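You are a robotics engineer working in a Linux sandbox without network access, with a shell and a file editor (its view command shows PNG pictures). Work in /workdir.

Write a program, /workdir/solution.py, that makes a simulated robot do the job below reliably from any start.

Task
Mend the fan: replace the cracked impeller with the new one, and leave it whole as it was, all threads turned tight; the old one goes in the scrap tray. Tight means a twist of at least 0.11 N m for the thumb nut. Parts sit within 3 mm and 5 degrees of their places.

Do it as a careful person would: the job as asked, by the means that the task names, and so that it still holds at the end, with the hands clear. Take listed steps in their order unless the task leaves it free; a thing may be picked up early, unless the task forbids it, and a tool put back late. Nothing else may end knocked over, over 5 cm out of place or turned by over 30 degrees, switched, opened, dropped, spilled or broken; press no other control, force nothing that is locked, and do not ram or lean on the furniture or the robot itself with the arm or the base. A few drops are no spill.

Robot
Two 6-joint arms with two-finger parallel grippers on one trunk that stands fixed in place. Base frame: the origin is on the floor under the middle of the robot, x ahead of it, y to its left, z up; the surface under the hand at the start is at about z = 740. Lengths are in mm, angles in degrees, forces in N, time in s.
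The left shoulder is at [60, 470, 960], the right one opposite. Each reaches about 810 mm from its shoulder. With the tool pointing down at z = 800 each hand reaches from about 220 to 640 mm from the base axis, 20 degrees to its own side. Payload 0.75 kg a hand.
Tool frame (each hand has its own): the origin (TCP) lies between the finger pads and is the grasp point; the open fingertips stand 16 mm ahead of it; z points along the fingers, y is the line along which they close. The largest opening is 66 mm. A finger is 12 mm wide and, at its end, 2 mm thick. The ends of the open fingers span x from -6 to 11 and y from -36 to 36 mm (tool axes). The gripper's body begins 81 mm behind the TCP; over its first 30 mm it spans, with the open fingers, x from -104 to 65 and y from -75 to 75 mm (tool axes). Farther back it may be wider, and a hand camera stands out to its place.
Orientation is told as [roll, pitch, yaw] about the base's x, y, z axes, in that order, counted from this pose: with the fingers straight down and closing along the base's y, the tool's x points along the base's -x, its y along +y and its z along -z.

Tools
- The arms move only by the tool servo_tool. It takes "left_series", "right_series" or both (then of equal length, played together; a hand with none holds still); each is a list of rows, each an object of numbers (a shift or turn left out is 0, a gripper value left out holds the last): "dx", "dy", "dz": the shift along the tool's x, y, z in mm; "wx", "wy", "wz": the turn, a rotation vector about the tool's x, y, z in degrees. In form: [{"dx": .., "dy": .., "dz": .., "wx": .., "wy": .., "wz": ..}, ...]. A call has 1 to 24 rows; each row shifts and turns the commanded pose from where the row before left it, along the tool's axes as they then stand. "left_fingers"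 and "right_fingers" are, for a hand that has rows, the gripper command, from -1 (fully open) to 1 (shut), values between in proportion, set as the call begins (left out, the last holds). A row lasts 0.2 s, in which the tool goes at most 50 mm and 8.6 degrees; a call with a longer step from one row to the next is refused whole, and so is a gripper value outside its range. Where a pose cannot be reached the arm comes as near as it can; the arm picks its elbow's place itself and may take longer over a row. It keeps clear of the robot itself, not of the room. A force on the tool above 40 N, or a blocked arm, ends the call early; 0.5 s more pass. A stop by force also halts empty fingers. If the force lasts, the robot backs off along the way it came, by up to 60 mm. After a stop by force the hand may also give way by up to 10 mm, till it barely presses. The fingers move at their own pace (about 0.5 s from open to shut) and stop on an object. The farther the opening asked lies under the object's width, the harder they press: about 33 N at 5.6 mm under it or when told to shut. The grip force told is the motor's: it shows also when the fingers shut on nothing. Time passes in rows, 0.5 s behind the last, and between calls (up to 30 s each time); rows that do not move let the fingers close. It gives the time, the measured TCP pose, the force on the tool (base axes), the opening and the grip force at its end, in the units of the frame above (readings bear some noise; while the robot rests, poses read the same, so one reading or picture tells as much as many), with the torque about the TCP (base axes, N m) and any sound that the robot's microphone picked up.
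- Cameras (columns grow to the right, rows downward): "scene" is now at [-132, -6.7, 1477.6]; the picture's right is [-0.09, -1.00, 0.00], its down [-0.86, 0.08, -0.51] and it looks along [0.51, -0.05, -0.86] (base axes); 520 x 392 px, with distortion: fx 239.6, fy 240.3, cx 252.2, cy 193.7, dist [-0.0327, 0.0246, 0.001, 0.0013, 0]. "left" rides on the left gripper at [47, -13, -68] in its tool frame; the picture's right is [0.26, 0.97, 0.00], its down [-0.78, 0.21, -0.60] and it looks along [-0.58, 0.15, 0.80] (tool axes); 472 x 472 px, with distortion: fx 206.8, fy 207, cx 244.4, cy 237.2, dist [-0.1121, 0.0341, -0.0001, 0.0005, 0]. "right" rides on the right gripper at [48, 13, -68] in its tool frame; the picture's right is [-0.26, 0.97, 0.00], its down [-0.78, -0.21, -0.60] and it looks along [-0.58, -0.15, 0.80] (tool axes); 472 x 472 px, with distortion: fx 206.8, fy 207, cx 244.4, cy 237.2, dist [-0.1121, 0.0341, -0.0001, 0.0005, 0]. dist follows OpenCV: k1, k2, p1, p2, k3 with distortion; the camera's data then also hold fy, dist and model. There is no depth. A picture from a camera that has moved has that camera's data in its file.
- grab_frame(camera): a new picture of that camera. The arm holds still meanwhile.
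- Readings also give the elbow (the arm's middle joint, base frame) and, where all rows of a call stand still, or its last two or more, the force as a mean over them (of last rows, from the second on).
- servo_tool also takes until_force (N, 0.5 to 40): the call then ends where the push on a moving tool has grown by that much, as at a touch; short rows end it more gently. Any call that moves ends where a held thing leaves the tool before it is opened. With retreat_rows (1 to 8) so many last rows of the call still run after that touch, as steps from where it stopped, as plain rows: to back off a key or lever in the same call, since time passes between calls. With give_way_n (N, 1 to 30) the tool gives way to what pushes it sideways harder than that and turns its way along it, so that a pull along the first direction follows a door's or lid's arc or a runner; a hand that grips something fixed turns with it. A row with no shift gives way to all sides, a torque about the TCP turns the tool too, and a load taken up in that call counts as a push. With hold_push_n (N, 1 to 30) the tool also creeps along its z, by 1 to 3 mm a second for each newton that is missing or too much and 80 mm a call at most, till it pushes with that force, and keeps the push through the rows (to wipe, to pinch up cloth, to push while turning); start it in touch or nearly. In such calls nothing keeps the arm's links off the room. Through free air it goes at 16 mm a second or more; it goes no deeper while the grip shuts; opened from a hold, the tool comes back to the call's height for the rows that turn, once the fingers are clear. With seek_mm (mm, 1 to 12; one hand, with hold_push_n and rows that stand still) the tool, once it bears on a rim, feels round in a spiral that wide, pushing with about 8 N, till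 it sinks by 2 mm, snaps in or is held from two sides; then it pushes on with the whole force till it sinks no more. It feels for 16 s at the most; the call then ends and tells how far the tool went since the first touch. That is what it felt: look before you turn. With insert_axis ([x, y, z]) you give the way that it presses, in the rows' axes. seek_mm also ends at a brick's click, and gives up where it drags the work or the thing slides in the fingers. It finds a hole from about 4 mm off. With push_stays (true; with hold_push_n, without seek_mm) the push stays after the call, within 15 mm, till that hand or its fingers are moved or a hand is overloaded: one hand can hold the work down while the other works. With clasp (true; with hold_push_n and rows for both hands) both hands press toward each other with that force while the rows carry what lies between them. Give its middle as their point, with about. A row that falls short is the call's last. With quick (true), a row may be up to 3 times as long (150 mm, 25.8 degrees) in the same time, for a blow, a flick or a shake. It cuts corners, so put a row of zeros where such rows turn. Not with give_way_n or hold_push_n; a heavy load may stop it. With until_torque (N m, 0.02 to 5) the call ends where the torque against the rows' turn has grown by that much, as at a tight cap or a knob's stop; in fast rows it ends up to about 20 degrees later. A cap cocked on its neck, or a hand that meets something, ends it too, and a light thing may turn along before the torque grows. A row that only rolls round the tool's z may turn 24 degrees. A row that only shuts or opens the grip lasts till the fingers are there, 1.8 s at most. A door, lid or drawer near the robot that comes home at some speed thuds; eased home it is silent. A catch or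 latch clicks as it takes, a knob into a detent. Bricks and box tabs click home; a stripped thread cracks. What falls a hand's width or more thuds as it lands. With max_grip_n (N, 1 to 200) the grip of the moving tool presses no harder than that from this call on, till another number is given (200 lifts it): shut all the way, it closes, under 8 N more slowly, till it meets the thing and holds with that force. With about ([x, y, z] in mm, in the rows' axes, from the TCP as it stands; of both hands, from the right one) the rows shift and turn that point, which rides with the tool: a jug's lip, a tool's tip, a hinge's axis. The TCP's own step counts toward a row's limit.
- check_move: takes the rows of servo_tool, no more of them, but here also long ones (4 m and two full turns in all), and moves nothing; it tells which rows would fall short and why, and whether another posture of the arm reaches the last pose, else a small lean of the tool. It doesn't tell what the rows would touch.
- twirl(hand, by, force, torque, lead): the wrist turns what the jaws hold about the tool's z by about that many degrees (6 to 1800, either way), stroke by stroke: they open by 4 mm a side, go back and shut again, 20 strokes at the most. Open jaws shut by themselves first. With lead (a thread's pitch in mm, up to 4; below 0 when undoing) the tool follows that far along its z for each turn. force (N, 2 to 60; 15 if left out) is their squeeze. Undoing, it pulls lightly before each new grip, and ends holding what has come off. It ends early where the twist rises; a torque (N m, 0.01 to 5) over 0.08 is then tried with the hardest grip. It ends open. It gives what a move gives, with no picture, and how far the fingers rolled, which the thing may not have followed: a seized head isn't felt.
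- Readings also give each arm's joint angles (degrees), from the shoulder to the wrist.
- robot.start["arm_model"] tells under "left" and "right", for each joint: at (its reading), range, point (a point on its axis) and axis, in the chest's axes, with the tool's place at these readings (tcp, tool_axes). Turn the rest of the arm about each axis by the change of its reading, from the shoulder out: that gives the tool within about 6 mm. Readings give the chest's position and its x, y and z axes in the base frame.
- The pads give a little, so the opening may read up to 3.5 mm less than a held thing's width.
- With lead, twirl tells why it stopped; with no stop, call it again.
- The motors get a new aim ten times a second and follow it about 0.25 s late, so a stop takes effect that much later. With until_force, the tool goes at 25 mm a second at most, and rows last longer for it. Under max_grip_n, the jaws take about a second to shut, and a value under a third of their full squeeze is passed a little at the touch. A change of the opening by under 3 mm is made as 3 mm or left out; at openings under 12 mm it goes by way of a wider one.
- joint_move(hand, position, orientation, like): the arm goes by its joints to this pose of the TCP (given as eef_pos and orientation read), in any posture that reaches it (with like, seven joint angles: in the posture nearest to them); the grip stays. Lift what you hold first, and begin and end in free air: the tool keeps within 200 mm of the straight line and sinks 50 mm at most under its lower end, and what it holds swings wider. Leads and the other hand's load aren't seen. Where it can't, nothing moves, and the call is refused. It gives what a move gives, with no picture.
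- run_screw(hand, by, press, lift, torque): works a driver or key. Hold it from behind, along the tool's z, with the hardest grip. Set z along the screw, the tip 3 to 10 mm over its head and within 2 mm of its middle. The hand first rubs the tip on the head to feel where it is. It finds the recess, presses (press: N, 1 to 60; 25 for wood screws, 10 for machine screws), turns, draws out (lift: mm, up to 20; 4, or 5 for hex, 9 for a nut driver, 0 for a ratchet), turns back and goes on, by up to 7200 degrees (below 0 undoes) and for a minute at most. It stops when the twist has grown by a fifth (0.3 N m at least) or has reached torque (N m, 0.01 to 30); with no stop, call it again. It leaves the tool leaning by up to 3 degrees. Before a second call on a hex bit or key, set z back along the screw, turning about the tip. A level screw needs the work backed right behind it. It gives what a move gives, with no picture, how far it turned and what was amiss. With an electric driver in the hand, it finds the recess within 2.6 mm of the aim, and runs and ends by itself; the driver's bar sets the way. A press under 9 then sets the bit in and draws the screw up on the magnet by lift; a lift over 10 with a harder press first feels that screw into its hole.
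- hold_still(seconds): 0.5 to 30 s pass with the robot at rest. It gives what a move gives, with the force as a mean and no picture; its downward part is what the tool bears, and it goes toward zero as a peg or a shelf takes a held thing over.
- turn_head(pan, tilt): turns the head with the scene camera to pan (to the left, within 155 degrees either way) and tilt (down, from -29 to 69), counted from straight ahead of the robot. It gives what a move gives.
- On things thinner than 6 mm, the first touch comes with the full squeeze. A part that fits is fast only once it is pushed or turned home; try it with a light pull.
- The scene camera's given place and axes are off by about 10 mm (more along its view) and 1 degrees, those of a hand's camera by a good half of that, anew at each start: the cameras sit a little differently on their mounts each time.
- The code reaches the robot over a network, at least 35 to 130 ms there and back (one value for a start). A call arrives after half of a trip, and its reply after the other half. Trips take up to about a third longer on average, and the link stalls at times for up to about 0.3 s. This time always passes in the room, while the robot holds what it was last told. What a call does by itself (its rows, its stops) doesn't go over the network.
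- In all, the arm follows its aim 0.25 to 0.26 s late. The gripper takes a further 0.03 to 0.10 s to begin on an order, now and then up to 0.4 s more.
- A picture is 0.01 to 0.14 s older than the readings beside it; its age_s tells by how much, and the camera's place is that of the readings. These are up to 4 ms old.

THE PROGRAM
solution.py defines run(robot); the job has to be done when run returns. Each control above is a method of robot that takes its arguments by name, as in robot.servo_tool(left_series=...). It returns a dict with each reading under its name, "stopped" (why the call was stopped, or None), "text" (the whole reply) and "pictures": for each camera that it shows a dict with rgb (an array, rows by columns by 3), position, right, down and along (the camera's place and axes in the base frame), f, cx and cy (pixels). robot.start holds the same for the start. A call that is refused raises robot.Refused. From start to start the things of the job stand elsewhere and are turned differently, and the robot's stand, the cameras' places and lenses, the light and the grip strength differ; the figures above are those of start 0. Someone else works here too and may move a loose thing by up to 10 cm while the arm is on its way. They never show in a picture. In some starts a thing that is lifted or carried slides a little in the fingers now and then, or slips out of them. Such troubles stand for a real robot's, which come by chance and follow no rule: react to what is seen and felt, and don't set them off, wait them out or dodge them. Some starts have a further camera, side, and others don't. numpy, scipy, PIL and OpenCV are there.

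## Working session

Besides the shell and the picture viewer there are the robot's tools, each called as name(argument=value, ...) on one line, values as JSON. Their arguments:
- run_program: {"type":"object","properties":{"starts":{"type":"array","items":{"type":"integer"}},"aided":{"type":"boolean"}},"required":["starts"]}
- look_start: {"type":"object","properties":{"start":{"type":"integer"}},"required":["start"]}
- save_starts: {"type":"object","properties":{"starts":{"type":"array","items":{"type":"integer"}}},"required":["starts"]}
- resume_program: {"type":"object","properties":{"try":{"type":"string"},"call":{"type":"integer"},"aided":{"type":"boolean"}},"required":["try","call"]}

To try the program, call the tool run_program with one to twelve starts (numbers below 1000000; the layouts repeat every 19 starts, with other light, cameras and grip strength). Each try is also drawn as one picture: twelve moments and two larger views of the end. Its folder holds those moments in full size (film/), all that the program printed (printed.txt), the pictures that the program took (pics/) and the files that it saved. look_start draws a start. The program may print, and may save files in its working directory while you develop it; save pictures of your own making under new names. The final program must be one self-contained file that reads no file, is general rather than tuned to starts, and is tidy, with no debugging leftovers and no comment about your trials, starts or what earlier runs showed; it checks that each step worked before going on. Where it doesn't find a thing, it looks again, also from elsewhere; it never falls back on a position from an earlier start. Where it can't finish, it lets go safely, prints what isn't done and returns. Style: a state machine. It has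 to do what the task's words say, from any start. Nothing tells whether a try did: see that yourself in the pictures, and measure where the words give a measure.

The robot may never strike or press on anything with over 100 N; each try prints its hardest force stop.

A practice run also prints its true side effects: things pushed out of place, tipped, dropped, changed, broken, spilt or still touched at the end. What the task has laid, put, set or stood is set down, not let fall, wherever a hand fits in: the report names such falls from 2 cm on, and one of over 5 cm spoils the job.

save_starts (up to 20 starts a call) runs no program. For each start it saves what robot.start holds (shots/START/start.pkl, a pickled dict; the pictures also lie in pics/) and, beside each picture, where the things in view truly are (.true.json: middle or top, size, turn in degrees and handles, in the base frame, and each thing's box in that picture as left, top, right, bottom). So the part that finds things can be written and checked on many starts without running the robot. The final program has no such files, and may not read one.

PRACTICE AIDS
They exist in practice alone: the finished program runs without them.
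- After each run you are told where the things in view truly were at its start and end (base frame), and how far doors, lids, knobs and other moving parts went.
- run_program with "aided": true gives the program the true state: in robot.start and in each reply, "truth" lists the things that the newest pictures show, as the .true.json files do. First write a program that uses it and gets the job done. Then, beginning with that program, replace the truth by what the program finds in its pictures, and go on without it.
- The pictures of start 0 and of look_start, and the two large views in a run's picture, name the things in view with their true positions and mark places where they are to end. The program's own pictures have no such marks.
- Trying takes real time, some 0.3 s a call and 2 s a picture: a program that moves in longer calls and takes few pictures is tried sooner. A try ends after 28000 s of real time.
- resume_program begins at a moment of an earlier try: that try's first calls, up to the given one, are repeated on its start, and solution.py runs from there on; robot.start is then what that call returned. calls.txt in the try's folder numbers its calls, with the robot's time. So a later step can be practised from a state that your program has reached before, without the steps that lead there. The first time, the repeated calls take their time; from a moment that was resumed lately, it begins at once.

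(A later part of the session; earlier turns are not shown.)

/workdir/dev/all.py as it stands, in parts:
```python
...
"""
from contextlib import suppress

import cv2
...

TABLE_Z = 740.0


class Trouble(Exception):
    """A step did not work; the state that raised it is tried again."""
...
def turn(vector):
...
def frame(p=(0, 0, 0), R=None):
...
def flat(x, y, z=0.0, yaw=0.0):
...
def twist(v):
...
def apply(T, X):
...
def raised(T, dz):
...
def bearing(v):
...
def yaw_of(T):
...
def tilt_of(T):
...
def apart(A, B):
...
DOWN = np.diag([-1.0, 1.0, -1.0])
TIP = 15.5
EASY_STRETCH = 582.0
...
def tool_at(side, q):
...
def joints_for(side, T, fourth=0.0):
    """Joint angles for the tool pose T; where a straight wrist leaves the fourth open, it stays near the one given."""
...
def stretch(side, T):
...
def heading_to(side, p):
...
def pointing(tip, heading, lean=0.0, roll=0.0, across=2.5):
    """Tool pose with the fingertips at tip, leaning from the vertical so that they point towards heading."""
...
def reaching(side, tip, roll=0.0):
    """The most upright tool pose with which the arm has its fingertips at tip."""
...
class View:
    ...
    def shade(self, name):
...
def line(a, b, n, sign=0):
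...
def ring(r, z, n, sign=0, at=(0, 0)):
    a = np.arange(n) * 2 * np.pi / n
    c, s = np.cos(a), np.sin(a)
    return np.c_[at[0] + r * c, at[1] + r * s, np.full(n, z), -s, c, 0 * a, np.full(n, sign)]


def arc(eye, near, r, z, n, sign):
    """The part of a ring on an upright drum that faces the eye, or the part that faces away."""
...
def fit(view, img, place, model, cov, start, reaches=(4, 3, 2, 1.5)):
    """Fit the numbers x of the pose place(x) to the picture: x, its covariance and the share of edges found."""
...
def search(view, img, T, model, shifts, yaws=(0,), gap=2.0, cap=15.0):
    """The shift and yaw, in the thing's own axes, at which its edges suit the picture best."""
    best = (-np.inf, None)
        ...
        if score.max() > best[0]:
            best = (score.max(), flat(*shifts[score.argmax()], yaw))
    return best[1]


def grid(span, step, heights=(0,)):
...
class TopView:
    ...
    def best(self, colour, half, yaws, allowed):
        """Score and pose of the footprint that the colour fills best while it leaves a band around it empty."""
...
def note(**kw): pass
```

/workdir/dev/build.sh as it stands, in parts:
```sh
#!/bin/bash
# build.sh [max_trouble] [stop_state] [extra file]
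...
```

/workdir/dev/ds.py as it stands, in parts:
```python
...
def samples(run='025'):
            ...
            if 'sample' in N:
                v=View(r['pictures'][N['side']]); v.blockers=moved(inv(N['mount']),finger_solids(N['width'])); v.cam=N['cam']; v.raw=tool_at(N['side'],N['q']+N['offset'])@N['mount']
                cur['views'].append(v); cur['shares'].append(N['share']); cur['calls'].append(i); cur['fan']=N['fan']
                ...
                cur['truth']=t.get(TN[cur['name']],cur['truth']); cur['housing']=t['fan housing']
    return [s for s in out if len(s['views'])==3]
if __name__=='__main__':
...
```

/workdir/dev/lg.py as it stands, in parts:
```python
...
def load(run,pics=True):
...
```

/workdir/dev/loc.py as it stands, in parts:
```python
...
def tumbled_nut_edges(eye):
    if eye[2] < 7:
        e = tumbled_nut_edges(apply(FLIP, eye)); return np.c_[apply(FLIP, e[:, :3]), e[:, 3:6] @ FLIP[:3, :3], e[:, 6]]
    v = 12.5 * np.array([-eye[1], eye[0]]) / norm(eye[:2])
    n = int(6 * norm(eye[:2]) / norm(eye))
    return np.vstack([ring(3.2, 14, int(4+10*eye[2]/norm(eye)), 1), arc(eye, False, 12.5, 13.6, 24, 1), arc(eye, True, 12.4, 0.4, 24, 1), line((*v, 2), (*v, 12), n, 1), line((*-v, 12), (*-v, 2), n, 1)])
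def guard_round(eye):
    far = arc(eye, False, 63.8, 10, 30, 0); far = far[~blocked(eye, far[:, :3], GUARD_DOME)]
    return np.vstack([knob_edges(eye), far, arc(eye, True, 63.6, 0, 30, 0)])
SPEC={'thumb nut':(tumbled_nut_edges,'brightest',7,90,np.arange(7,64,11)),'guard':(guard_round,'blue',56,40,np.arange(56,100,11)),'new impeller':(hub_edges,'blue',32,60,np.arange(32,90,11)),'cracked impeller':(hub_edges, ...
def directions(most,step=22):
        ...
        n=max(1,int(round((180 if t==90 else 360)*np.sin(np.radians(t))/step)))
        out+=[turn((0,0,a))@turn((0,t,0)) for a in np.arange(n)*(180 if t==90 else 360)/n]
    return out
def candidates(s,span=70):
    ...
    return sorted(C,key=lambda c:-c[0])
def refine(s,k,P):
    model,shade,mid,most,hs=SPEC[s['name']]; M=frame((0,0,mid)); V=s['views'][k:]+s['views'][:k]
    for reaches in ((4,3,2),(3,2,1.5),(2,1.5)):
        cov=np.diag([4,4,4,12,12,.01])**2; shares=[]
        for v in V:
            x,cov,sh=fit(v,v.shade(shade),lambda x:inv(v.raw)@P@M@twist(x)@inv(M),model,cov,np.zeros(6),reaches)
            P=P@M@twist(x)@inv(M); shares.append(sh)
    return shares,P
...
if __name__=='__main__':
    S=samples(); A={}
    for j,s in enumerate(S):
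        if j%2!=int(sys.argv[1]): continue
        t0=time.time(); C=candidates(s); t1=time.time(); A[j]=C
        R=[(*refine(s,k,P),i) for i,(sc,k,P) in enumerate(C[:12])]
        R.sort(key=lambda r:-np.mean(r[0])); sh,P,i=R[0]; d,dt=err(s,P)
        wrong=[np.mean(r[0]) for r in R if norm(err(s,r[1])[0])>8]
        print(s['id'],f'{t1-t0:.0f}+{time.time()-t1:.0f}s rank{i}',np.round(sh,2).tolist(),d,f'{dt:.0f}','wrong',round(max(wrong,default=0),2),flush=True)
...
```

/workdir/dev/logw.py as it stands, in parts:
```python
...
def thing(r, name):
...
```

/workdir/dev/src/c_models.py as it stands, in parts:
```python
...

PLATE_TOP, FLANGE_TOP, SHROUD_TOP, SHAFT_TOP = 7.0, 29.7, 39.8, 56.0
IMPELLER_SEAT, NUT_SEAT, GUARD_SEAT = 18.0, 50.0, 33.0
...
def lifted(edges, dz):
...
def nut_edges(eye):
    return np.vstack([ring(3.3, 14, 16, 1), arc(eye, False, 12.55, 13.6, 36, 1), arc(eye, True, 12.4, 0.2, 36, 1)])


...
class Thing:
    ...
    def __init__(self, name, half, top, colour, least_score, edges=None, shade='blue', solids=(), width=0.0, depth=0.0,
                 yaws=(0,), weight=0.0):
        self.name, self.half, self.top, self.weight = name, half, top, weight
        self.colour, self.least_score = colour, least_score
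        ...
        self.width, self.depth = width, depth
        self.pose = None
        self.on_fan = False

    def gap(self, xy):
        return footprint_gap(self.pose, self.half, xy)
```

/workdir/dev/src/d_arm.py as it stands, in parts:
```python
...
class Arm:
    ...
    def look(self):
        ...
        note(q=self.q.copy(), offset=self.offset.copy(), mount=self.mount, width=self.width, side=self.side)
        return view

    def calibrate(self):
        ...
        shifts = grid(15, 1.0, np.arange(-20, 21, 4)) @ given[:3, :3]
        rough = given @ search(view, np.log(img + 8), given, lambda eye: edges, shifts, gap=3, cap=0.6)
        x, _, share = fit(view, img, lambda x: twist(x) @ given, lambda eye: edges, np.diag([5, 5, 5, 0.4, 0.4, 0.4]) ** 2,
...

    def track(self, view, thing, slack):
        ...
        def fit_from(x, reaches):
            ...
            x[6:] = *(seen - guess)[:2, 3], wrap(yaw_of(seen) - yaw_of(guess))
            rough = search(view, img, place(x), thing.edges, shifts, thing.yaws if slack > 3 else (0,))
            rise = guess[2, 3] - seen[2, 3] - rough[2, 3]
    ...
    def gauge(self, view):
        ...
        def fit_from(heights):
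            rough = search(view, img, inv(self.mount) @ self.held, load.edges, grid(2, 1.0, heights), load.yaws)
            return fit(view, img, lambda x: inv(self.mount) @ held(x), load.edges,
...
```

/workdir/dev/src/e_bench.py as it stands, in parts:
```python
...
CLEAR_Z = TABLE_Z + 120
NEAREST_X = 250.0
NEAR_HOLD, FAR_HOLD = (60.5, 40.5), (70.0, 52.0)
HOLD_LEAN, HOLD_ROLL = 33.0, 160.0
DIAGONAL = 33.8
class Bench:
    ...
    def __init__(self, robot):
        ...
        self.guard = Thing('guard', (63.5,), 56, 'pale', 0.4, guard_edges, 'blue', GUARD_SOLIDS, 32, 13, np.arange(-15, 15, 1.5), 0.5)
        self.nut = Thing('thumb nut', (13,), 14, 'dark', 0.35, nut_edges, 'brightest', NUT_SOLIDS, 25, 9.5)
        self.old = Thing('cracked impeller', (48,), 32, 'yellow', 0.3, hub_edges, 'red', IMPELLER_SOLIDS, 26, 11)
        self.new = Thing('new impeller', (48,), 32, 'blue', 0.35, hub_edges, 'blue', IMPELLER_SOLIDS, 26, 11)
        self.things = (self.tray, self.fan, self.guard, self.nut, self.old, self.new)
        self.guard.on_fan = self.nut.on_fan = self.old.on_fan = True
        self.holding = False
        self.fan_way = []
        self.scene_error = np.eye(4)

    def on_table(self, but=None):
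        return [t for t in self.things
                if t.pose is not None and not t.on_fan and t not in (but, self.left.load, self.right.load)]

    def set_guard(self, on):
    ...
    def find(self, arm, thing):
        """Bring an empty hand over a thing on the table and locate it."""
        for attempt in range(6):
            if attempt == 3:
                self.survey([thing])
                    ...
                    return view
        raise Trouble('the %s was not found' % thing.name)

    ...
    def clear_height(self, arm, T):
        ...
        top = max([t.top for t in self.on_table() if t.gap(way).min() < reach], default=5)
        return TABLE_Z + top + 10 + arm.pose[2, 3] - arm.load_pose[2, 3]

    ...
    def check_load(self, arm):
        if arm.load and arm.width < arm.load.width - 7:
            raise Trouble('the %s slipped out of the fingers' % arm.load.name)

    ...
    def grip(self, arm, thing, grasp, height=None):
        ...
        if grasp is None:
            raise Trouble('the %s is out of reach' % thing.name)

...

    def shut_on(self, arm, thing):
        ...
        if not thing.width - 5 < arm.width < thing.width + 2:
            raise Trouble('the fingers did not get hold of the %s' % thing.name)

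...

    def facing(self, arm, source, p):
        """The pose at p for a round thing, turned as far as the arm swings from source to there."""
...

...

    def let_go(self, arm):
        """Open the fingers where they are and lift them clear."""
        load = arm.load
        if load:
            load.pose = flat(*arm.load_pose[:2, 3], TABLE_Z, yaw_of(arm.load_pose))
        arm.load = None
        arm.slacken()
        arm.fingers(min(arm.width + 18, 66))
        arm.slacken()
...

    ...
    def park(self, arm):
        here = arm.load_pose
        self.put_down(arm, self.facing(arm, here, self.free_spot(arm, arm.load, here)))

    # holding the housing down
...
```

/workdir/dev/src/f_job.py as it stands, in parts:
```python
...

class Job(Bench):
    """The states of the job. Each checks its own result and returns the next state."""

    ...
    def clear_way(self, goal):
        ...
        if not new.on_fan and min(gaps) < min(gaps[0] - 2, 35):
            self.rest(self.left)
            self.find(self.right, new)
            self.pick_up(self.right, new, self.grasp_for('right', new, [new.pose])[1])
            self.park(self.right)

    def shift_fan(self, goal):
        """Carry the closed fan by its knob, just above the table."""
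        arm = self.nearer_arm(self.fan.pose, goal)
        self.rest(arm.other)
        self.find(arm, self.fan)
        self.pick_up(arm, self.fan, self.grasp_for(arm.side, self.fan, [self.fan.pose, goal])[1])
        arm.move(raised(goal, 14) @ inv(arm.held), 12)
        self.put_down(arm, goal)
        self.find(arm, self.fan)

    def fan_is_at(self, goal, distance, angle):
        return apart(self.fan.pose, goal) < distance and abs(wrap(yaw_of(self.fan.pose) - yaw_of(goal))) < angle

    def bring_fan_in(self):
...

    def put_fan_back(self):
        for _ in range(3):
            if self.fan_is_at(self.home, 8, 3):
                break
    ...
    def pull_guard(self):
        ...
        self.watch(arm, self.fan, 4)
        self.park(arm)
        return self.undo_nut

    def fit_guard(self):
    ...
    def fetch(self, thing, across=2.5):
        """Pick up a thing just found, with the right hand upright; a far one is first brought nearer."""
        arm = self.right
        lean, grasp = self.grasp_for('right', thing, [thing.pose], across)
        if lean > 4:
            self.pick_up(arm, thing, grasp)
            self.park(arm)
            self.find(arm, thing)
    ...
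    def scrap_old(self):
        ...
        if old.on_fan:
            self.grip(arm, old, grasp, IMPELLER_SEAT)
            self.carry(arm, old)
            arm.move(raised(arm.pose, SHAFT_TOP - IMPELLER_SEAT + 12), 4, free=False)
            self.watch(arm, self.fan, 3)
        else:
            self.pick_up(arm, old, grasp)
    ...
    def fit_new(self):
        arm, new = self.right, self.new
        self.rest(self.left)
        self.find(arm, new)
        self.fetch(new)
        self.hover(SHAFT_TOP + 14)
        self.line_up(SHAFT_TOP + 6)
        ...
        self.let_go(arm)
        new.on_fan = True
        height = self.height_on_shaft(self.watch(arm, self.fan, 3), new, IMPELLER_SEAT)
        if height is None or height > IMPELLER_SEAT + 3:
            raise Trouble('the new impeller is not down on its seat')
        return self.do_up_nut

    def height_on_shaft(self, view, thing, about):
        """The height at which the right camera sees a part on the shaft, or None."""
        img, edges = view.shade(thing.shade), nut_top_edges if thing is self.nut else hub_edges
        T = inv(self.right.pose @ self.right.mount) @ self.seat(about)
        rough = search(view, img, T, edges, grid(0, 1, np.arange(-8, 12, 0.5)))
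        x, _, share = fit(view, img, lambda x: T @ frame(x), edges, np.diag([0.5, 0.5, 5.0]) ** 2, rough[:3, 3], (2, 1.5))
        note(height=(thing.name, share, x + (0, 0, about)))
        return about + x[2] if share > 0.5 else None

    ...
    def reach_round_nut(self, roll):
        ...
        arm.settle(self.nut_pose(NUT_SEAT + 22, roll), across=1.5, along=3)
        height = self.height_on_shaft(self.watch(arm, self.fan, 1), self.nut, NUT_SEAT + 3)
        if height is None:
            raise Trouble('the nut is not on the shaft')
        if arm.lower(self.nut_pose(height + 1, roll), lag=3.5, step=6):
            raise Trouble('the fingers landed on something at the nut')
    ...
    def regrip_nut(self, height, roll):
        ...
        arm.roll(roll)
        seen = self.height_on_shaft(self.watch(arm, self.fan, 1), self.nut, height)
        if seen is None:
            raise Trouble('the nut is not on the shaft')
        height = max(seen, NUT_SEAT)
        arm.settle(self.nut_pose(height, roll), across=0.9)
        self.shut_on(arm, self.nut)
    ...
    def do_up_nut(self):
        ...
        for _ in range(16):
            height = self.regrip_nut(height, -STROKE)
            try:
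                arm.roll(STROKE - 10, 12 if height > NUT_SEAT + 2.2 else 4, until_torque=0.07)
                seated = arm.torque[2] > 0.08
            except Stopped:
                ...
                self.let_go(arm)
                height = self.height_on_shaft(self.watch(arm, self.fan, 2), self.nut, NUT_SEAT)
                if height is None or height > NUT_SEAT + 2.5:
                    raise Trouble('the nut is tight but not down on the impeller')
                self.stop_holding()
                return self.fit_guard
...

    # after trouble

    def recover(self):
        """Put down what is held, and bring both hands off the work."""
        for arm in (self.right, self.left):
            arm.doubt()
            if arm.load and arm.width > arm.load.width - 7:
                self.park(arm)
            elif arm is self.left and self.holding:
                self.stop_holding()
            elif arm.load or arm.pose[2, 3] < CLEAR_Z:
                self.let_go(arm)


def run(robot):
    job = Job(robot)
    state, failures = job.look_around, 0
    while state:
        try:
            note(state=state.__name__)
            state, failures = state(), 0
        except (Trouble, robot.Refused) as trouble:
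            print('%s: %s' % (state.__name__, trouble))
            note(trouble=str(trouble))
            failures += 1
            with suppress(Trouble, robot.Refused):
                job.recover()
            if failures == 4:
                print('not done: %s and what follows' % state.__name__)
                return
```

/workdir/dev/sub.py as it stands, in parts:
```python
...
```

```bash
cd /workdir/dev; python3 - <<'EOF'
s=open('ds.py').read()
s=s.replace("v.raw=tool_at(N['side'],N['q']+N['offset'])@N['mount']","v.N=N")
s=s.replace("    return [s for s in out","""    for s in out:
        for v in s['views']:
            N=s['views'][-1].N; v.raw=tool_at(N['side'],v.N['q']+N['offset']+N['x'][:6]*(N['share']>.57))@N['mount']
            if os.environ.get('CAM'): v.raw=v.cam
    return [s for s in out""")
open('ds.py','w').write(s)
EOF
for c in "" 1; do echo CAM=$c; export CAM=$c; (python3 loc.py 0 > /tmp/l0 & python3 loc.py 1 > /tmp/l1; wait); cat /tmp/l0 /tmp/l1 | sort -k1.3,1.3 -s; done
```

```text
CAM=
80g 5+0s rank9 [0.85, 0.39, 0.41] [-0.5 -1.5  0. ] 1 wrong 0.43
78g 5+0s rank11 [0.55, 0.38, 0.29] [-21.7  81.5 -17. ] 18 wrong 0.41
83g 5+0s rank4 [0.62, 0.42, 0.38] [-4.4  4.1 -6.8] -9 wrong 0.47
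84g 5+0s rank2 [0.96, 0.28, 0.3] [1.  1.3 0.3] 0 wrong 0.47
85g 5+0s rank4 [0.67, 0.3, 0.33] [ 65.5 -25.8  -4.1] -3 wrong 0.43
86g 5+0s rank4 [0.65, 0.57, 0.59] [ 1.1 -3.2 -0.7] -9 wrong 0.41
87g 5+0s rank0 [0.74, 0.42, 0.39] [-1.  -0.8  1.6] -3 wrong 0.42
88g 5+0s rank3 [0.91, 0.4, 0.55] [ 1.1  0.7 -0.7] 0 wrong 0.42
89g 5+0s rank0 [0.91, 0.56, 0.69] [ 1.  -1.4 -0.7] 1 wrong 0.41
78i 15+0s rank0 [1.0, 0.53, 0.85] [ 1.4  2.  -1. ] -0 wrong 0.34
81i 15+0s rank4 [0.69, 0.81, 0.83] [ 1.1 -0.4 -0. ] 0 wrong 0.57
83i 13+0s rank1 [1.0, 0.98, 0.9] [-0.8 -2.1 -1.5] -3 wrong 0.57
87i 13+0s rank6 [0.94, 0.85, 0.88] [-0.6 -0.7 -1.7] -5 wrong 0.49
89i 13+0s rank5 [0.94, 0.9, 0.83] [ 19.1 -53.1  -6.4] -4 wrong 0.89
90i 13+0s rank10 [0.98, 0.96, 0.88] [-0.1 -1.  -1.4] -2 wrong 0.43
80i 14+0s rank9 [1.0, 0.96, 0.87] [ 0.5  0.5 -1.5] -2 wrong 0.41
82i 14+0s rank9 [1.0, 0.94, 1.0] [ 0.6 -0.8 -1.6] -1 wrong 0.5
82i 13+0s rank11 [0.92, 1.0, 0.88] [ 0.1  3.3 -2.6] -1 wrong 0.56
78n 14+1s rank1 [0.71, 0.51, 0.4] [1.8 0.1 0.8] -0 wrong 0.3
82n 14+1s rank8 [0.77, 0.66, 0.77] [ 0.8 -0.6 -0. ] 3 wrong 0.26
84n 13+1s rank0 [0.92, 0.33, 0.41] [1.4 0.8 1.4] 6 wrong 0.41
85n 14+1s rank1 [0.71, 0.1, 0.57] [ 3.2 -1.   4.7] 0 wrong 0.37
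86n 14+1s rank1 [0.52, 0.49, 0.36] [ 3.7 -2.9 14.6] 27 wrong 0.46
88n 14+1s rank1 [0.67, 0.39, 0.38] [ 1.  -0.6  0.5] -4 wrong 0.36
89n 13+1s rank4 [0.93, 0.82, 0.59] [ 0.2 -1.  -0.9] 2 wrong 0
80n 14+2s rank5 [1.0, 0.88, 0.85] [ 0.2 -0.8 -2.4] 2 wrong 0.34
90n 14+1s rank1 [0.9, 0.78, 0.38] [ 1.6  1.3 -1.9] -2 wrong 0.4
CAM=1
80g 6+0s rank7 [0.85, 0.37, 0.51] [-0.4 -1.3 -0.1] 1 wrong 0.39
78g 5+0s rank11 [0.58, 0.35, 0.37] [ 1.7  1.3 -8.5] -0 wrong 0.43
83g 6+0s rank1 [0.54, 0.46, 0.47] [-0.5  2.7  0.2] -7 wrong 0.47
84g 7+0s rank2 [0.96, 0.42, 0.45] [ 0.6  1.1 -0.1] 0 wrong 0.51
85g 6+0s rank5 [0.52, 0.53, 0.31] [3.2 5.  0.5] -4 wrong 0.42
86g 6+0s rank4 [0.64, 0.53, 0.56] [ 1.7 -2.4 -0.4] -10 wrong 0.41
87g 6+0s rank1 [0.74, 0.48, 0.44] [-1.  -0.3  1.8] -3 wrong 0.41
88g 5+0s rank3 [0.91, 0.57, 0.72] [ 0.8  0.4 -0.7] 0 wrong 0.42
89g 7+0s rank2 [0.87, 0.68, 0.79] [-0.1 -0.9 -0.6] 1 wrong 0.38
78i 13+0s rank3 [1.0, 0.92, 0.96] [ 1.   2.  -0.9] -1 wrong 0.41
81i 18+0s rank10 [0.78, 0.84, 0.71] [ 1.2 -0.3 -0.2] 0 wrong 0.58
83i 17+0s rank1 [1.0, 1.0, 1.0] [-0.7 -2.  -1.2] -3 wrong 0.54
87i 15+0s rank0 [0.94, 0.94, 0.94] [-0.8 -0.5 -1. ] -4 wrong 0.49
89i 16+0s rank5 [0.94, 0.9, 0.83] [ 19.1 -53.1  -6.4] -4 wrong 0.89
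90i 16+0s rank7 [1.0, 0.98, 0.96] [-0.1 -1.  -1.2] -2 wrong 0.41
80i 15+0s rank7 [0.46, 0.41, 0.33] [ -18.1 -100.9  -12.9] -20 wrong 0.4
82i 17+0s rank1 [1.0, 0.98, 1.0] [ 0.6 -0.6 -1.3] -1 wrong 0.51
82i 15+0s rank2 [1.0, 0.8, 1.0] [ 0.1  2.8 -1.9] -2 wrong 0.54
78n 14+1s rank9 [0.67, 0.62, 0.54] [ 1.2 -0.1  0. ] -2 wrong 0.33
82n 17+2s rank10 [0.66, 0.82, 0.72] [ 0.6 -0.5  0.3] 4 wrong 0.24
84n 16+1s rank1 [0.92, 0.36, 0.46] [1.  0.8 1.2] 5 wrong 0.42
85n 16+1s rank2 [0.74, 0.14, 0.32] [ 2.1 -0.8  2.8] -1 wrong 0.39
86n 15+1s rank7 [0.6, 0.36, 0.36] [ 7.4 -3.8 17.1] 24 wrong 0.44
88n 15+1s rank1 [0.64, 0.42, 0.5] [ 0.9 -0.8  0.7] -3 wrong 0.38
89n 16+2s rank8 [0.93, 0.92, 0.62] [ 0.1 -0.8 -0.4] 2 wrong 0.4
80n 14+1s rank7 [1.0, 0.88, 0.84] [ 0.3 -0.6 -2. ] 3 wrong 0.36
90n 16+2s rank1 [0.88, 0.78, 0.46] [ 1.5  1.5 -1.7] -2 wrong 0.42
```

```bash
cd /workdir/dev; python3 - <<'EOF'
s=open('loc.py').read()
s=s.replace("'guard':(guard_round,","'guard':(guard_edges,")
s=s.replace("out+=[turn((0,0,a))@turn((0,t,0)) for","out+=[turn((0,0,a))@turn((0,t,0))@turn((0,0,-a)) for")
s=s.replace('''    for reaches in ((4,3,2),(3,2,1.5),(2,1.5)):
        cov=np.diag([4,4,4,12,12,.01])**2; shares=[]
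        for v in V:
            x,cov,sh=fit(v,v.shade(shade),lambda x:inv(v.raw)@P@M@twist(x)@inv(M),model,cov,np.zeros(6),reaches)
''','''    for reaches in ((6,4,3,2),(3,2,1.5),(3,2,1.5)):
        cov=np.diag([4,4,4,12,12,3])**2; shares=[]
        for v in V:
            if s['name']=='guard': P=P@search(v,v.shade(shade),inv(v.raw)@P,model,grid(0,1),np.arange(-15,15,1.5))
            x,cov,sh=fit(v,v.shade(shade),lambda x:inv(v.raw)@P@M@twist(x)@inv(M),model,cov+np.diag([1,1,1,1,1,1.])*Q**2,np.zeros(6),reaches)
''')
s=s.replace("def refine","Q=float(os.environ.get('Q',1.2))\ndef refine")
s=s.replace("key=lambda r:-np.mean(r[0])","key=lambda r:-np.mean(sorted(r[0])[1:])").replace("wrong=[np.mean(r[0])","wrong=[np.mean(sorted(r[0])[1:])")
s=s.replace("C=candidates(s); t1","C=OLD[j] if j in OLD else candidates(s); t1").replace("    S=samples(); A={}","    S=samples(); A={}; OLD=pickle.load(open(f'/tmp/c{sys.argv[1]}.pkl','rb')) if os.environ.get('OLD') else {}")
open('loc.py','w').write(s)
EOF
export CAM=; (python3 loc.py 0 > /tmp/l0 & python3 loc.py 1 > /tmp/l1; wait); cat /tmp/l0 /tmp/l1 | sort -k1.3,1.3 -s
```

```text
80g 23+3s rank0 [0.87, 0.85, 0.88] [-0.3 -1.2 -0.1] 1 wrong 0.44
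78g 25+3s rank3 [0.44, 0.39, 0.42] [  4.1  -3.8 -18.3] 18 wrong 0.43
83g 23+2s rank0 [0.86, 0.83, 0.75] [1.8 1.  0.3] 0 wrong 0.43
84g 22+2s rank0 [0.96, 0.95, 0.91] [-0.3  0.7 -0. ] 0 wrong 0.5
85g 22+3s rank4 [0.83, 0.88, 0.91] [ 0.4 -0.2 -0.4] -1 wrong 0.5
86g 22+2s rank6 [0.42, 0.42, 0.35] [-62.7  35.4 -21.1] 17 wrong 0.42
87g 22+3s rank2 [0.51, 0.39, 0.35] [  6.4 -24.1 -19.9] 16 wrong 0.45
88g 22+3s rank1 [0.93, 0.93, 0.89] [ 0.3  0.2 -0.6] 1 wrong 0.41
89g 20+3s rank0 [0.93, 0.93, 0.95] [ 0.  -0.8  0.2] 1 wrong 0.41
78i 15+0s rank9 [1.0, 0.83, 0.94] [ 2.   2.1 -0.5] -1 wrong 0.49
81i 14+0s rank3 [0.83, 0.69, 0.81] [ 1.4 -0.3  0.5] 0 wrong 0.68
83i 14+0s rank1 [1.0, 1.0, 1.0] [-0.3 -2.3 -1.1] -3 wrong 0.68
87i 14+0s rank6 [0.94, 0.94, 0.96] [-1.3 -0.9 -0.5] -3 wrong 0.6
89i 14+0s rank2 [0.82, 0.94, 0.94] [ 19.1 -53.5  -5.6] -4 wrong 0.94
90i 14+0s rank1 [1.0, 0.98, 0.96] [ 0.5 -0.7 -0.6] -2 wrong 0.56
80i 14+0s rank8 [1.0, 0.98, 0.88] [ 1.3  0.4 -1.3] -2 wrong 0.55
82i 14+0s rank0 [1.0, 0.98, 1.0] [ 0.9 -0.9 -1. ] -1 wrong 0.69
82i 14+0s rank0 [1.0, 0.9, 1.0] [ 0.4  3.1 -2. ] -1 wrong 0.63
78n 16+2s rank1 [0.71, 0.62, 0.79] [ 0.7 -0.4  0.8] -0 wrong 0.47
82n 15+2s rank3 [0.81, 0.66, 0.88] [ 0.8 -0.3  0.4] 5 wrong 0.31
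84n 14+1s rank2 [0.89, 0.76, 0.87] [-0.4  0.7  0.5] 2 wrong 0.57
85n 14+1s rank11 [0.55, 0.27, 0.49] [ 41.5  16.7 -22.5] 16 wrong 0.52
86n 13+1s rank1 [0.62, 0.42, 0.28] [ 2.6 -3.  11.4] 32 wrong 0.52
88n 14+2s rank0 [0.7, 0.48, 0.56] [ 0.4 -1.  -0. ] -3 wrong 0.57
89n 14+1s rank9 [0.88, 0.95, 0.87] [ 0.7 -1.   0. ] 2 wrong 0.33
80n 15+2s rank4 [1.0, 0.9, 0.85] [ 0.3 -0.9 -2.3] 2 wrong 0
90n 15+1s rank1 [0.88, 0.8, 0.54] [ 2.   1.9 -1. ] -2 wrong 0.44
```

```bash
cd /workdir/dev; python3 - <<'EOF'
s=open('loc.py').read()
s=s.replace("'guard':(guard_edges,","'guard':(knob_edges,")
s=s.replace('''    for reaches in ((6,4,3,2),(3,2,1.5),(3,2,1.5)):
''','''    for j,reaches in enumerate(((6,4,3,2),(3,2,1.5),(6,4,3,2),(3,2,1.5))):
        if j==2 and s['name']=='guard': model=guard_edges
''').replace("if s['name']=='guard': P=P@","if model is guard_edges: P=P@")
s=s.replace("        if j%2!=int","        if s['id'][-1] not in os.environ.get('K','gin'): continue\n        if j%2!=int")
open('loc.py','w').write(s)
EOF
export CAM= K=g; (python3 loc.py 0 > /tmp/l0 & python3 loc.py 1 > /tmp/l1; wait); cat /tmp/l0 /tmp/l1 | sort -k1.3,1.3 -s
```

```text
80g 3+2s rank6 [0.88, 0.85, 0.84] [ 0.4 -0.9 -1. ] 0 wrong 0.44
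78g 3+2s rank8 [0.79, 0.56, 0.78] [ 1.9  0.9 -0.6] -1 wrong 0.45
83g 3+2s rank10 [0.77, 0.84, 0.83] [0.3 0.8 0.3] -0 wrong 0.42
84g 3+2s rank9 [0.96, 0.95, 0.91] [-0.3  0.7 -0. ] 0 wrong 0.53
85g 3+2s rank10 [0.53, 0.56, 0.61] [-0.3 -0.5 -3.4] -7 wrong 0.51
86g 3+2s rank0 [0.77, 0.79, 0.84] [-1.6 -2.2  0.2] -1 wrong 0.42
87g 3+2s rank4 [0.83, 0.86, 0.72] [-1.4 -0.4 -0.1] -1 wrong 0.41
88g 3+2s rank10 [0.93, 0.93, 0.89] [ 0.3  0.2 -0.6] 1 wrong 0.46
89g 3+2s rank0 [0.93, 0.93, 0.95] [ 0.  -0.8  0.2] 1 wrong 0.49
```

```bash
cd /workdir/dev; cp -r src src_025; python3 - <<'EOF'
import pickle
s=pickle.load(open('/workdir/shots/0/start.pkl','rb'))
print([j['range'] for j in s['arm_model']['right']['joints']] if 'joints' in s['arm_model']['right'] else s['arm_model']['right'])
EOF
cat > src/e_strays.py <<'EOF'

# ---------------------------------------------------------------- parts that were dropped

def tilts(most, step):
    """Turns that tip the vertical every way, by up to that angle."""
    return [turn(angle * way) for angle in np.arange(0, most + 1, step)
            for way in ring(1, 0, int(1 + 360 * np.sin(np.radians(angle)) / step))[:, :3]]


def refine(shots, thing, pose, edges, reaches, spread=4.0):
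    """Fit a pose, tilt and all, to pairs of view and camera pose: the share of edges in the better views, and the pose."""
    cov, shares = np.diag(spread * np.array([1, 1, 1, 3, 3, 1])) ** 2, []

    def shifted(x):
        return pose @ flat(0, 0, thing.top) @ twist(x) @ flat(0, 0, -thing.top)
    for view, camera in shots:
        img = view.shade(thing.shade)
        if edges is thing.edges:
            pose = pose @ search(view, img, inv(camera) @ pose, edges, grid(0, 1), thing.yaws)[1]
        x, cov, share = fit(view, img, lambda x: inv(camera) @ shifted(x), edges, cov + 1.5 * np.eye(6), np.zeros(6), reaches)
        pose = shifted(x)
        shares.append(share)
    return np.mean(sorted(shares)[-2:]), pose


def locate(shots, thing, place):
    """The pose of a part that lies tilted or on top of something within 70 mm of place, or None."""
    rough_edges = knob_edges if thing.edges is guard_edges else thing.edges
    shifts, guesses = grid(70, 2.0, np.arange(-24, 35, 11.5)), []
    for k, (view, camera) in enumerate(shots):
        for R in tilts(thing.most_tilt, 22):
            pose = frame((*place[:2, 3], TABLE_Z + thing.top + 24), R) @ flat(0, 0, -thing.top, yaw_of(thing.pose))
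            score, shift = search(view, view.shade(thing.shade), inv(camera) @ pose, rough_edges, shifts @ pose[:3, :3])
            guesses.append((score, shots[k:] + shots[:k], pose @ shift))
    results = []
    for _, ordered, pose in sorted(guesses, key=first)[-14:]:
        for edges in (rough_edges, thing.edges, thing.edges):
            for reaches in ((6, 4, 3, 2), (3, 2, 1.5)):
                share, pose = refine(ordered, thing, pose, edges, reaches)
        results.append((share, pose))
    share, pose = max(results, key=first)
    note(located=(share, pose, tilt_of(pose)))
    if share < 0.72:
        return None
    return pose if pose[2, 2] > 0 else pose @ flat(0, 0, thing.top) @ frame(R=turn((180, 0, 0)))


class Retriever(Bench):
    """Finds parts that have gone astray and stands them on the table again."""

    def retrieve(self):
        for _ in range(6):
            strays = [part for part in self.parts if part.lost_at is not None]
            if not strays:
                return
            self.retrieve_part(strays[0])
        raise Trouble('the %s does not come to stand' % strays[0].name)

    def retrieve_part(self, part):
        """Take one step towards having the part upright on the table or in its place on the fan."""
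        arm = self.arm_for(part)
        impeller = next((t for t in (self.old, self.new) if t.on_fan), None)
        may_be_hidden = part is self.nut and impeller is not None
        self.rest(arm.other)
        found = self.hunt(arm, part, 2 if may_be_hidden else 8)
        height, off_axis, level = part.pose[2, 3] - TABLE_Z, apart(part.pose, self.fan.pose), tilt_of(part.pose) < 10
        seat = {self.guard: GUARD_SEAT, self.nut: SHAFT_TOP * may_be_hidden}.get(part, IMPELLER_SEAT)
        room = min(t.gap(part.pose[:2, 3]) for t in self.on_table(but=part)) - part.half[0]
        note(stray=(part.name, found, height, off_axis, tilt_of(part.pose), room))
        if found and level and off_axis < 4 and height < seat + 4:
            part.on_fan, part.lost_at = True, None
            self.set_guard(self.guard.on_fan)
        elif found and level and height < 6 and room > 25:
            part.pose, part.lost_at = flat(*part.pose[:2, 3], TABLE_Z, yaw_of(part.pose)), None
        elif may_be_hidden and (not found or off_axis < 56):
            self.take_impeller_off(impeller)
            part.lost_at = self.fan.pose
        elif found:
            self.pick_stray(arm, part)
            self.park(arm)
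            part.lost_at = part.pose
        else:
            raise Trouble('the %s is lost' % part.name)

    def take_impeller_off(self, impeller):
        arm = self.arm_for(impeller)
        self.rest(arm.other)
        self.find(arm, self.fan)
        self.lift_off(arm, impeller, self.grasp_for(arm.side, impeller, [self.seat(IMPELLER_SEAT)])[1])
        self.park(arm)

    def hiding_places(self, arm, part):
        yield part.lost_at
        if self.spot(arm.look(), arm.pose @ arm.mount, part, 250):
            yield part.pose
        yield from [self.fan.pose @ flat(x, 0) for x in (70, -70)]
        yield from [t.pose for t in self.on_table(but=part) if t in self.parts and stretch(arm.side, t.pose @ frame(R=DOWN)) < 640]
        self.survey([part])
        yield part.pose

    def hunt(self, arm, part, most_places):
        """Look at one place after another, from three sides each."""
        part.pose = part.lost_at
        for place in islice(self.hiding_places(arm, part), most_places):
            self.travel(arm, reaching(arm.side, (*place[:2, 3], TABLE_Z + part.top + 100)), opening=66)
            views = []
            for roll in (-120, 120, 0):
                arm.roll(roll)
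                views.append((arm.look(), arm.q))
                arm.track(views[-1][0], self.fan, 3)
            pose = locate([(view, tool_at(arm.side, q + arm.offset) @ arm.mount) for view, q in views], part, place)
            if pose is not None:
                part.pose, part.lost_at = pose, flat(*pose[:2, 3], TABLE_Z, yaw_of(pose))
                return True
        return False

    def relief(self, points, but):
        """The height of whatever stands under the points."""
        x, y, _ = abs(apply(inv(self.fan.pose), points)).T
        r = np.hypot(x, y)
        levels = [((x < 112) & (y < 77), PLATE_TOP), ((abs(x - 108) < 4) & (y < 77), FLANGE_TOP), (r < 21, IMPELLER_SEAT),
                  (abs(r - 58) < 4, SHROUD_TOP), (r < 5, SHAFT_TOP), (abs(self.tray.gap(points) + 2) < 5, self.tray.top)]
        levels += [(t.gap(points) < 0, 0.6 * t.top) for t in self.on_table(but=but) if t in self.parts]
        return TABLE_Z + np.max([where * height for where, height in levels], 0)

    def stray_grasps(self, part):
        """Tool poses that shut across a tilted part, each with the width it would hold and how little it is liked."""
        axis, middle = part.pose[:3, 2], apply(part.pose, (0, 0, part.top - part.depth / 2))
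        for R, up in product(tilts(48, 8), (axis, -axis)):
            z = -R[:, 2]
            angle = np.degrees(np.arccos(np.clip(-z @ up, -1, 1)))
            if not 3 < angle < part.most_tilt + 3:
                continue
            y = np.cross(up, z) / norm(np.cross(up, z))
            ways = [(y, middle, part.width, 0.3 * angle)]
            if angle > 82:
                ways += [(s * np.cross(y, z), apply(part.pose, (0, 0, part.top / 2)), part.top, 60) for s in (1, -1)]
            for (y, at, width, cost), across in product(ways, (3.0, -1.0)):
                T = frame(at, np.c_[np.cross(y, z), y, z]) @ frame((-across, 0, part.depth / 2 - TIP))
                yield T, width, cost + 0.5 * tilt_of(R) + 40 * abs(y[2]) - 2 * across

    def pick_stray(self, arm, part):
        """Grip a part as it lies, with the fingers as clear of the housing as can be, and lift it."""
        choices = []
        for T, width, cost in self.stray_grasps(part):
            if stretch(arm.side, T) < EASY_STRETCH + 10 and abs(joints_for(arm.side, T)[5]) < 170:
                for margin in (10, 18):
                    points = apply(T, hand_points(width + margin))
                    clashes = (points[:, 2] < self.relief(points, part)).sum()
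                    choices.append((cost - margin + 4 * clashes + self.chance.uniform(0, 8), T, width, margin))
        if not choices:
            raise Trouble('the %s is out of reach' % part.name)
        cost, T, width, margin = min(choices, key=first)
        note(choice=(cost, tilt_of(T @ frame(R=DOWN)), joints_for(arm.side, T)[5], width, margin, len(choices)))
        grasp = inv(part.pose) @ T
        arm.move(raised(T, max(CLEAR_Z - T[2, 3], 50)))
        arm.fingers(width + margin)
        for height in (40, 22):
            arm.settle(raised(part.pose @ grasp, height), across=1.5, along=3)
            view = arm.look()
            arm.track(view, self.fan, 1)
            share, pose = refine([(view, arm.pose @ arm.mount)], part, part.pose, part.edges, (6, 4, 3, 2, 1.5), 2.0)
            note(glimpse=(share, pose[:3, 3] - part.pose[:3, 3]))
            if share > 0.6:
                grasp = inv(pose) @ frame(apply(pose - part.pose, (0, 0, part.top))) @ part.pose @ grasp
                part.pose = pose
        arm.settle(raised(part.pose @ grasp, 16), across=1.0, along=3)
        arm.lower(part.pose @ grasp, lag=3.0, step=4.0)
        note(short=arm.pose[:3, 3] - (part.pose @ grasp)[:3, 3])
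        arm.fingers(0)
        if not 11 < arm.width < part.width + 6:
            raise Trouble('the fingers did not get hold of the %s' % part.name)
        self.carry(arm, part)
        arm.move(raised(arm.pose, 50), 4, free=False)
        self.check_load(arm)
EOF
cat > /tmp/e3.py <<'EOF'
import sys; sys.path.insert(0,'/workdir/dev')
from sub import sub
sub('a','from contextlib import suppress\n','from collections import Counter\nfrom contextlib import suppress\nfrom itertools import islice, product\nfrom operator import itemgetter\n')
sub('a','TABLE_Z = 740.0\n','TABLE_Z = 740.0\nfirst = itemgetter(0)\n')
sub('b','"""The shift and yaw, in the thing\'s own axes, at which its edges suit the picture best."""','"""The shift and yaw, in the thing\'s own axes, at which its edges suit the picture best: score and pose."""')
sub('b','''            best = (score.max(), flat(*shifts[score.argmax()], yaw))
    return best[1]''','''            best = (score.max(), flat(*shifts[score.argmax()], yaw))
    return best''')
sub('d','shifts, gap=3, cap=0.6)','shifts, gap=3, cap=0.6)[1]')
sub('d','thing.yaws if slack > 3 else (0,))','thing.yaws if slack > 3 else (0,))[1]')
sub('d','grid(2, 1.0, heights), load.yaws)','grid(2, 1.0, heights), load.yaws)[1]')
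sub('f','grid(0, 1, np.arange(-8, 12, 0.5)))','grid(0, 1, np.arange(-8, 12, 0.5)))[1]')
sub('c','''    return np.vstack([ring(3.3, 14, 16, 1), arc(eye, False, 12.55, 13.6, 36, 1), arc(eye, True, 12.4, 0.2, 36, 1)])
''','''    if eye[2] < 7:
        return lifted(nut_edges(eye * (1, -1, -1) + (0, 0, 14)) * (1, -1, -1, 1, -1, -1, 1), 14)
    side, slant = 12.4 * np.array([-eye[1], eye[0]]) / norm(eye[:2]), norm(eye[:2]) / norm(eye)
    return np.vstack([ring(3.3, 14, 16 * int(slant < 0.95), 1), arc(eye, False, 12.55, 13.6, 36, 1), arc(eye, True, 12.4, 0.2, 36, 1),
                      line((*side, 2), (*side, 12), int(7 * slant), 1), line((*-side, 12), (*-side, 2), int(7 * slant), 1)])
''')
sub('b','a = np.arange(n) * 2 * np.pi / n\n','a = np.linspace(0, 2 * np.pi, n, endpoint=False)\n')
sub('c','''PLATE_TOP, FLANGE_TOP''','''def hand_points(width):
    """Points all over the fingers and at the lowest corners of the gripper's body."""
    up, across, out = (a.ravel() for a in np.meshgrid(np.linspace(0, 1, 12), np.linspace(0, 1, 6), (0, 0.5, 1)))
    finger = np.c_[-1.5 - 15.5 * up + across * (10 + 24 * up), width / 2 + 4 * up + out * (2 + 13 * up), TIP - 41 * up]
    body = [(x, s * y, z) for s in (1, -1) for x, y, z in ((20, 48, -37), (-20, 48, -37), (0, 77, -58), (67, 35, -60), (-106, 24, -93))]
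    return np.vstack([finger, finger * (1, -1, 1), np.repeat(body, 10, 0)])


PLATE_TOP, FLANGE_TOP''')
sub('c','''                 yaws=(0,), weight=0.0):
        self.name, self.half, self.top, self.weight = name, half, top, weight''','''                 yaws=(0,), weight=0.0, most_tilt=50):
        self.name, self.half, self.top, self.weight, self.most_tilt = name, half, top, weight, most_tilt''')
sub('c','''        self.pose = None
        self.on_fan = False
''','''        self.pose = None
        self.on_fan = False
        self.lost_at = None
''')
sub('e',"NUT_SOLIDS, 25, 9.5)","NUT_SOLIDS, 25, 9.5, most_tilt=90)")
sub('e','''        self.things = (self.tray, self.fan, self.guard, self.nut, self.old, self.new)
''','''        self.parts = (self.guard, self.old, self.new, self.nut)
        self.things = (self.tray, self.fan) + self.parts
''')
sub('e','''        self.scene_error = np.eye(4)
''','''        self.scene_error = np.eye(4)
        self.chance = np.random.default_rng(0)

    def arm_for(self, part):
        return self.left if part is self.old else self.right
''')
sub('e','''        for attempt in range(6):
            if attempt == 3:''','''        thing.lost_at = thing.pose
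        for attempt in range(6):
            if attempt == 3:''')
sub('e','''                    return view
        raise Trouble('the %s was not found\'''','''                    thing.lost_at = None
                    return view
        raise Trouble('the %s was not found\'''')
sub('e','''        return TABLE_Z + top + 10 + arm.pose[2, 3] - arm.load_pose[2, 3]''','''        droop = arm.load.half[0] * norm(arm.load_pose[:2, 2])
        return TABLE_Z + top + 10 + droop + arm.pose[2, 3] - arm.load_pose[2, 3]''')
sub('e','if arm.load and arm.width < arm.load.width - 7:','if arm.load and arm.width < EMPTY_WIDTH:')
sub('e','NEAREST_X = 250.0\n','NEAREST_X = 250.0\nEMPTY_WIDTH = 9.0\n')
sub('e','''    def facing(self''','''    def lift_off(self, arm, impeller, grasp):
        self.grip(arm, impeller, grasp, IMPELLER_SEAT)
        self.carry(arm, impeller)
        arm.move(raised(arm.pose, SHAFT_TOP - IMPELLER_SEAT + 12), 4, free=False)
        self.watch(arm, self.fan, 3)

    def facing(self''')
sub('e','''        here = arm.load_pose
        self.put_down(arm, self.facing(arm, here, self.free_spot(arm, arm.load, here)))
''','''        """Stand the load on a free spot; the hand leans so that one that is held askew comes upright."""
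        here, axis = arm.load_pose, arm.held[:3, 2]
        spot = self.free_spot(arm, arm.load, here)
        pose = self.facing(arm, here, spot)
        if arm.load.lost_at is not None:
            lean = min(bearing((-axis[2], -axis[0])), 44) if abs(axis[1]) < 0.7 else 0
            R = (pointing(spot, heading_to(arm.side, spot), lean) @ arm.held)[:3, :3]
            pose = frame(spot + (0, 0, arm.load.half[0] * norm(R[:2, 2])), R)
        self.put_down(arm, pose)
''')
# job
sub('f','class Job(Bench):','class Job(Retriever):')
sub('f','''            self.grip(arm, old, grasp, IMPELLER_SEAT)
            self.carry(arm, old)
            arm.move(raised(arm.pose, SHAFT_TOP - IMPELLER_SEAT + 12), 4, free=False)
            self.watch(arm, self.fan, 3)
''','''            self.lift_off(arm, old, grasp)
''')
sub('f','''        self.rest(self.left)
        if not guard.on_fan:
            self.find(arm, guard)
            self.fetch(guard)
            self.hover(72)
            self.line_up(SHROUD_TOP + 8)
            arm.heard = ''
            self.insert(SHROUD_TOP + 4, GUARD_SEAT + 4.5)
            for newtons in (12, 20, 26, 31, 35, 37):
                arm.press(newtons, (0, 0, 0))
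                note(pushed=(arm.force[2], self.load_height(), arm.heard))
                if 'snap' in arm.heard:
                    break
            self.let_go(arm)
            self.set_guard(True)
        self.find(arm, self.fan)
        return self.put_fan_back
''','''        if guard.on_fan:
            self.pull_guard()
        self.rest(self.left)
        self.find(arm, guard)
        self.fetch(guard)
        self.hover(72)
        self.line_up(SHROUD_TOP + 8)
        arm.heard = ''
        self.insert(SHROUD_TOP + 4, GUARD_SEAT + 4.5)
        with suppress(Stopped):
            for newtons in (12, 20, 26, 31, 35, 38):
                arm.press(newtons, (0, 0, 0))
                note(pushed=(arm.force[2], self.load_height(), arm.heard))
                if 'snap' in arm.heard:
                    break
        if 'snap' not in arm.heard:
            raise Trouble('the guard did not snap home')
        self.let_go(arm)
        self.set_guard(True)
        return self.put_fan_back
''')
sub('f','''    def put_fan_back(self):
''','''    def put_fan_back(self):
        self.find(self.nearer_arm(self.fan.pose), self.fan)
''')
sub('f','''        arm, new = self.right, self.new
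        self.rest(self.left)
''','''        arm, new = self.right, self.new
        if new.on_fan:
            return self.do_up_nut
        self.rest(self.left)
''')
sub('f','''        new.on_fan = True
        height = self.height_on_shaft(self.watch(arm, self.fan, 3), new, IMPELLER_SEAT)
        if height is None or height > IMPELLER_SEAT + 3:
            raise Trouble('the new impeller is not down on its seat')
        return self.do_up_nut

    def height_on_shaft(self, view, thing, about):
        """The height at which the right camera sees a part on the shaft, or None."""
''','''        self.height_on_shaft(new, IMPELLER_SEAT, 3, most=IMPELLER_SEAT + 3)
        return self.do_up_nut

    def height_on_shaft(self, thing, about, slack=1, most=np.inf):
        """The height at which the right camera sees a part on the shaft; the part counts as lost if it is not there."""
        thing.on_fan, thing.lost_at = False, self.fan.pose
        view = self.watch(self.right, self.fan, slack)
''')
sub('f','''        return about + x[2] if share > 0.5 else None''','''        if share < 0.5 or about + x[2] > most:
            raise Trouble('the %s does not sit on the shaft as it should' % thing.name)
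        thing.on_fan, thing.lost_at = True, None
        return about + x[2]''')
sub('f','''        height = self.height_on_shaft(self.watch(arm, self.fan, 1), self.nut, NUT_SEAT + 3)
        if height is None:
            raise Trouble('the nut is not on the shaft')
''','''        height = self.height_on_shaft(self.nut, NUT_SEAT + 3)
''')
sub('f','''        seen = self.height_on_shaft(self.watch(arm, self.fan, 1), self.nut, height)
        if seen is None:
            raise Trouble('the nut is not on the shaft')
        height = max(seen, NUT_SEAT)
''','''        height = max(self.height_on_shaft(self.nut, height), NUT_SEAT)
''')
sub('f','''                height = self.height_on_shaft(self.watch(arm, self.fan, 2), self.nut, NUT_SEAT)
                if height is None or height > NUT_SEAT + 2.5:
                    raise Trouble('the nut is tight but not down on the impeller')
''','''                self.height_on_shaft(self.nut, NUT_SEAT, 2, most=NUT_SEAT + 2.5)
''')
sub('f','''        arm = self.right
        self.rest(arm)
        self.hold_fan(FAR_HOLD, 19)''','''        arm = self.right
        if not self.new.on_fan:
            return self.fit_new
        self.rest(arm)
        self.hold_fan(FAR_HOLD, 19)''')
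sub('f','''            height = self.regrip_nut(height, -STROKE)
''','''            height = self.regrip_nut(height, -STROKE)
            if height > SHAFT_TOP - 1.5:
                arm.push((0, 0, -3))
''')
s=open('/workdir/dev/src/f_job.py').read()
s=s[:s.index('    # after trouble')]+'''    # after trouble

    def may_be_fast(self, arm):
        """Whether the load is so far down on the fan that its thread or its clips may have taken."""
        limit = {self.nut: SHAFT_TOP + 1, self.guard: SHROUD_TOP}.get(arm.load, 0)
        return apart(arm.load_pose, self.fan.pose) < 6 and arm.load_pose[2, 3] < TABLE_Z + limit

    def free_hands(self):
        """Put down what is held, and bring both hands off the work."""
        for arm in (self.right, self.left):
            load = arm.load
            arm.doubt()
            if load and arm.width > EMPTY_WIDTH and not self.may_be_fast(arm):
                self.park(arm)
            elif arm is self.left and self.holding:
                self.stop_holding()
            elif load or arm.pose[2, 3] < CLEAR_Z:
                self.let_go(arm, lost=True)


def run(robot):
    job = Job(robot)
    state, failures, troubled = job.look_around, Counter(), False
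    while state and failures[state] < 8:
        try:
            note(state=state.__name__)
            if troubled:
                job.free_hands()
                job.retrieve()
            state, troubled = state(), False
        except (Trouble, robot.Refused) as trouble:
            print('%s: %s' % (state.__name__, trouble))
            note(trouble=str(trouble))
            failures[state] += 1
            troubled = True
    if state:
        print('not done: %s and what follows' % state.__name__)
        for last_step in (job.free_hands, job.free_hands, job.stand_clear):
            with suppress(Trouble, robot.Refused):
                last_step()
'''
open('/workdir/dev/src/f_job.py','w').write(s)
sub('e','''    def let_go(self, arm):
        """Open the fingers where they are and lift them clear."""''','''    def let_go(self, arm, lost=False):
        """Open the fingers where they are and lift them clear."""''')
sub('e','''yaw_of(arm.load_pose))
        arm.load = None''','''yaw_of(arm.load_pose))
            if lost or load.lost_at is not None:
                load.lost_at = load.pose
        arm.load = None''')
sub('e_strays.py','''            self.park(arm)
            part.lost_at = part.pose
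''','''            self.park(arm)
''')
EOF
python3 /tmp/e3.py; ./build.sh 8; ls src
```

```text
{'at': [7.76, -0.75, 0.0, 103.37, -0.11, 78.24, 7.64], 'range': [[-175.0, 175.0], [-104.0, 70.0], [0.0, 0.0], [2.0, 178.0], [-175.0, 175.0], [-105.0, 126.0], [-175.0, 175.0]], 'point': [[60.0, -470.0, -48.1], [60.0, -470.0, 0.0], [60.0, -470.0, 0.0], [115.1, -462.5, 300.8], [308.5, -436.1, 257.1], [405.2, -423.0, 235.2], [403.6, -423.4, 130.5]], 'axis': [[0.0, 0.0, 1.0], [-0.135, 0.9908, 0.0], [0.0, 0.0, 0.0], [-0.135, 0.9908, 0.0], [0.9669, 0.1318, -0.2185], [-0.1354, 0.9908, -0.0018], [-0.0147, -0.0038, -0.9999]], 'slides': [False, False, False, False, False, False, False], 'tcp': [402.3, -423.7, 35.5], 'tool_axes': [[-0.9999, -0.0017, 0.0139], [-0.0018, 1.0, -0.0038], [-0.0139, -0.0038, -0.9999]]}
a_math.py
b_vision.py
c_models.py
d_arm.py
e_bench.py
e_strays.py
f_job.py
```

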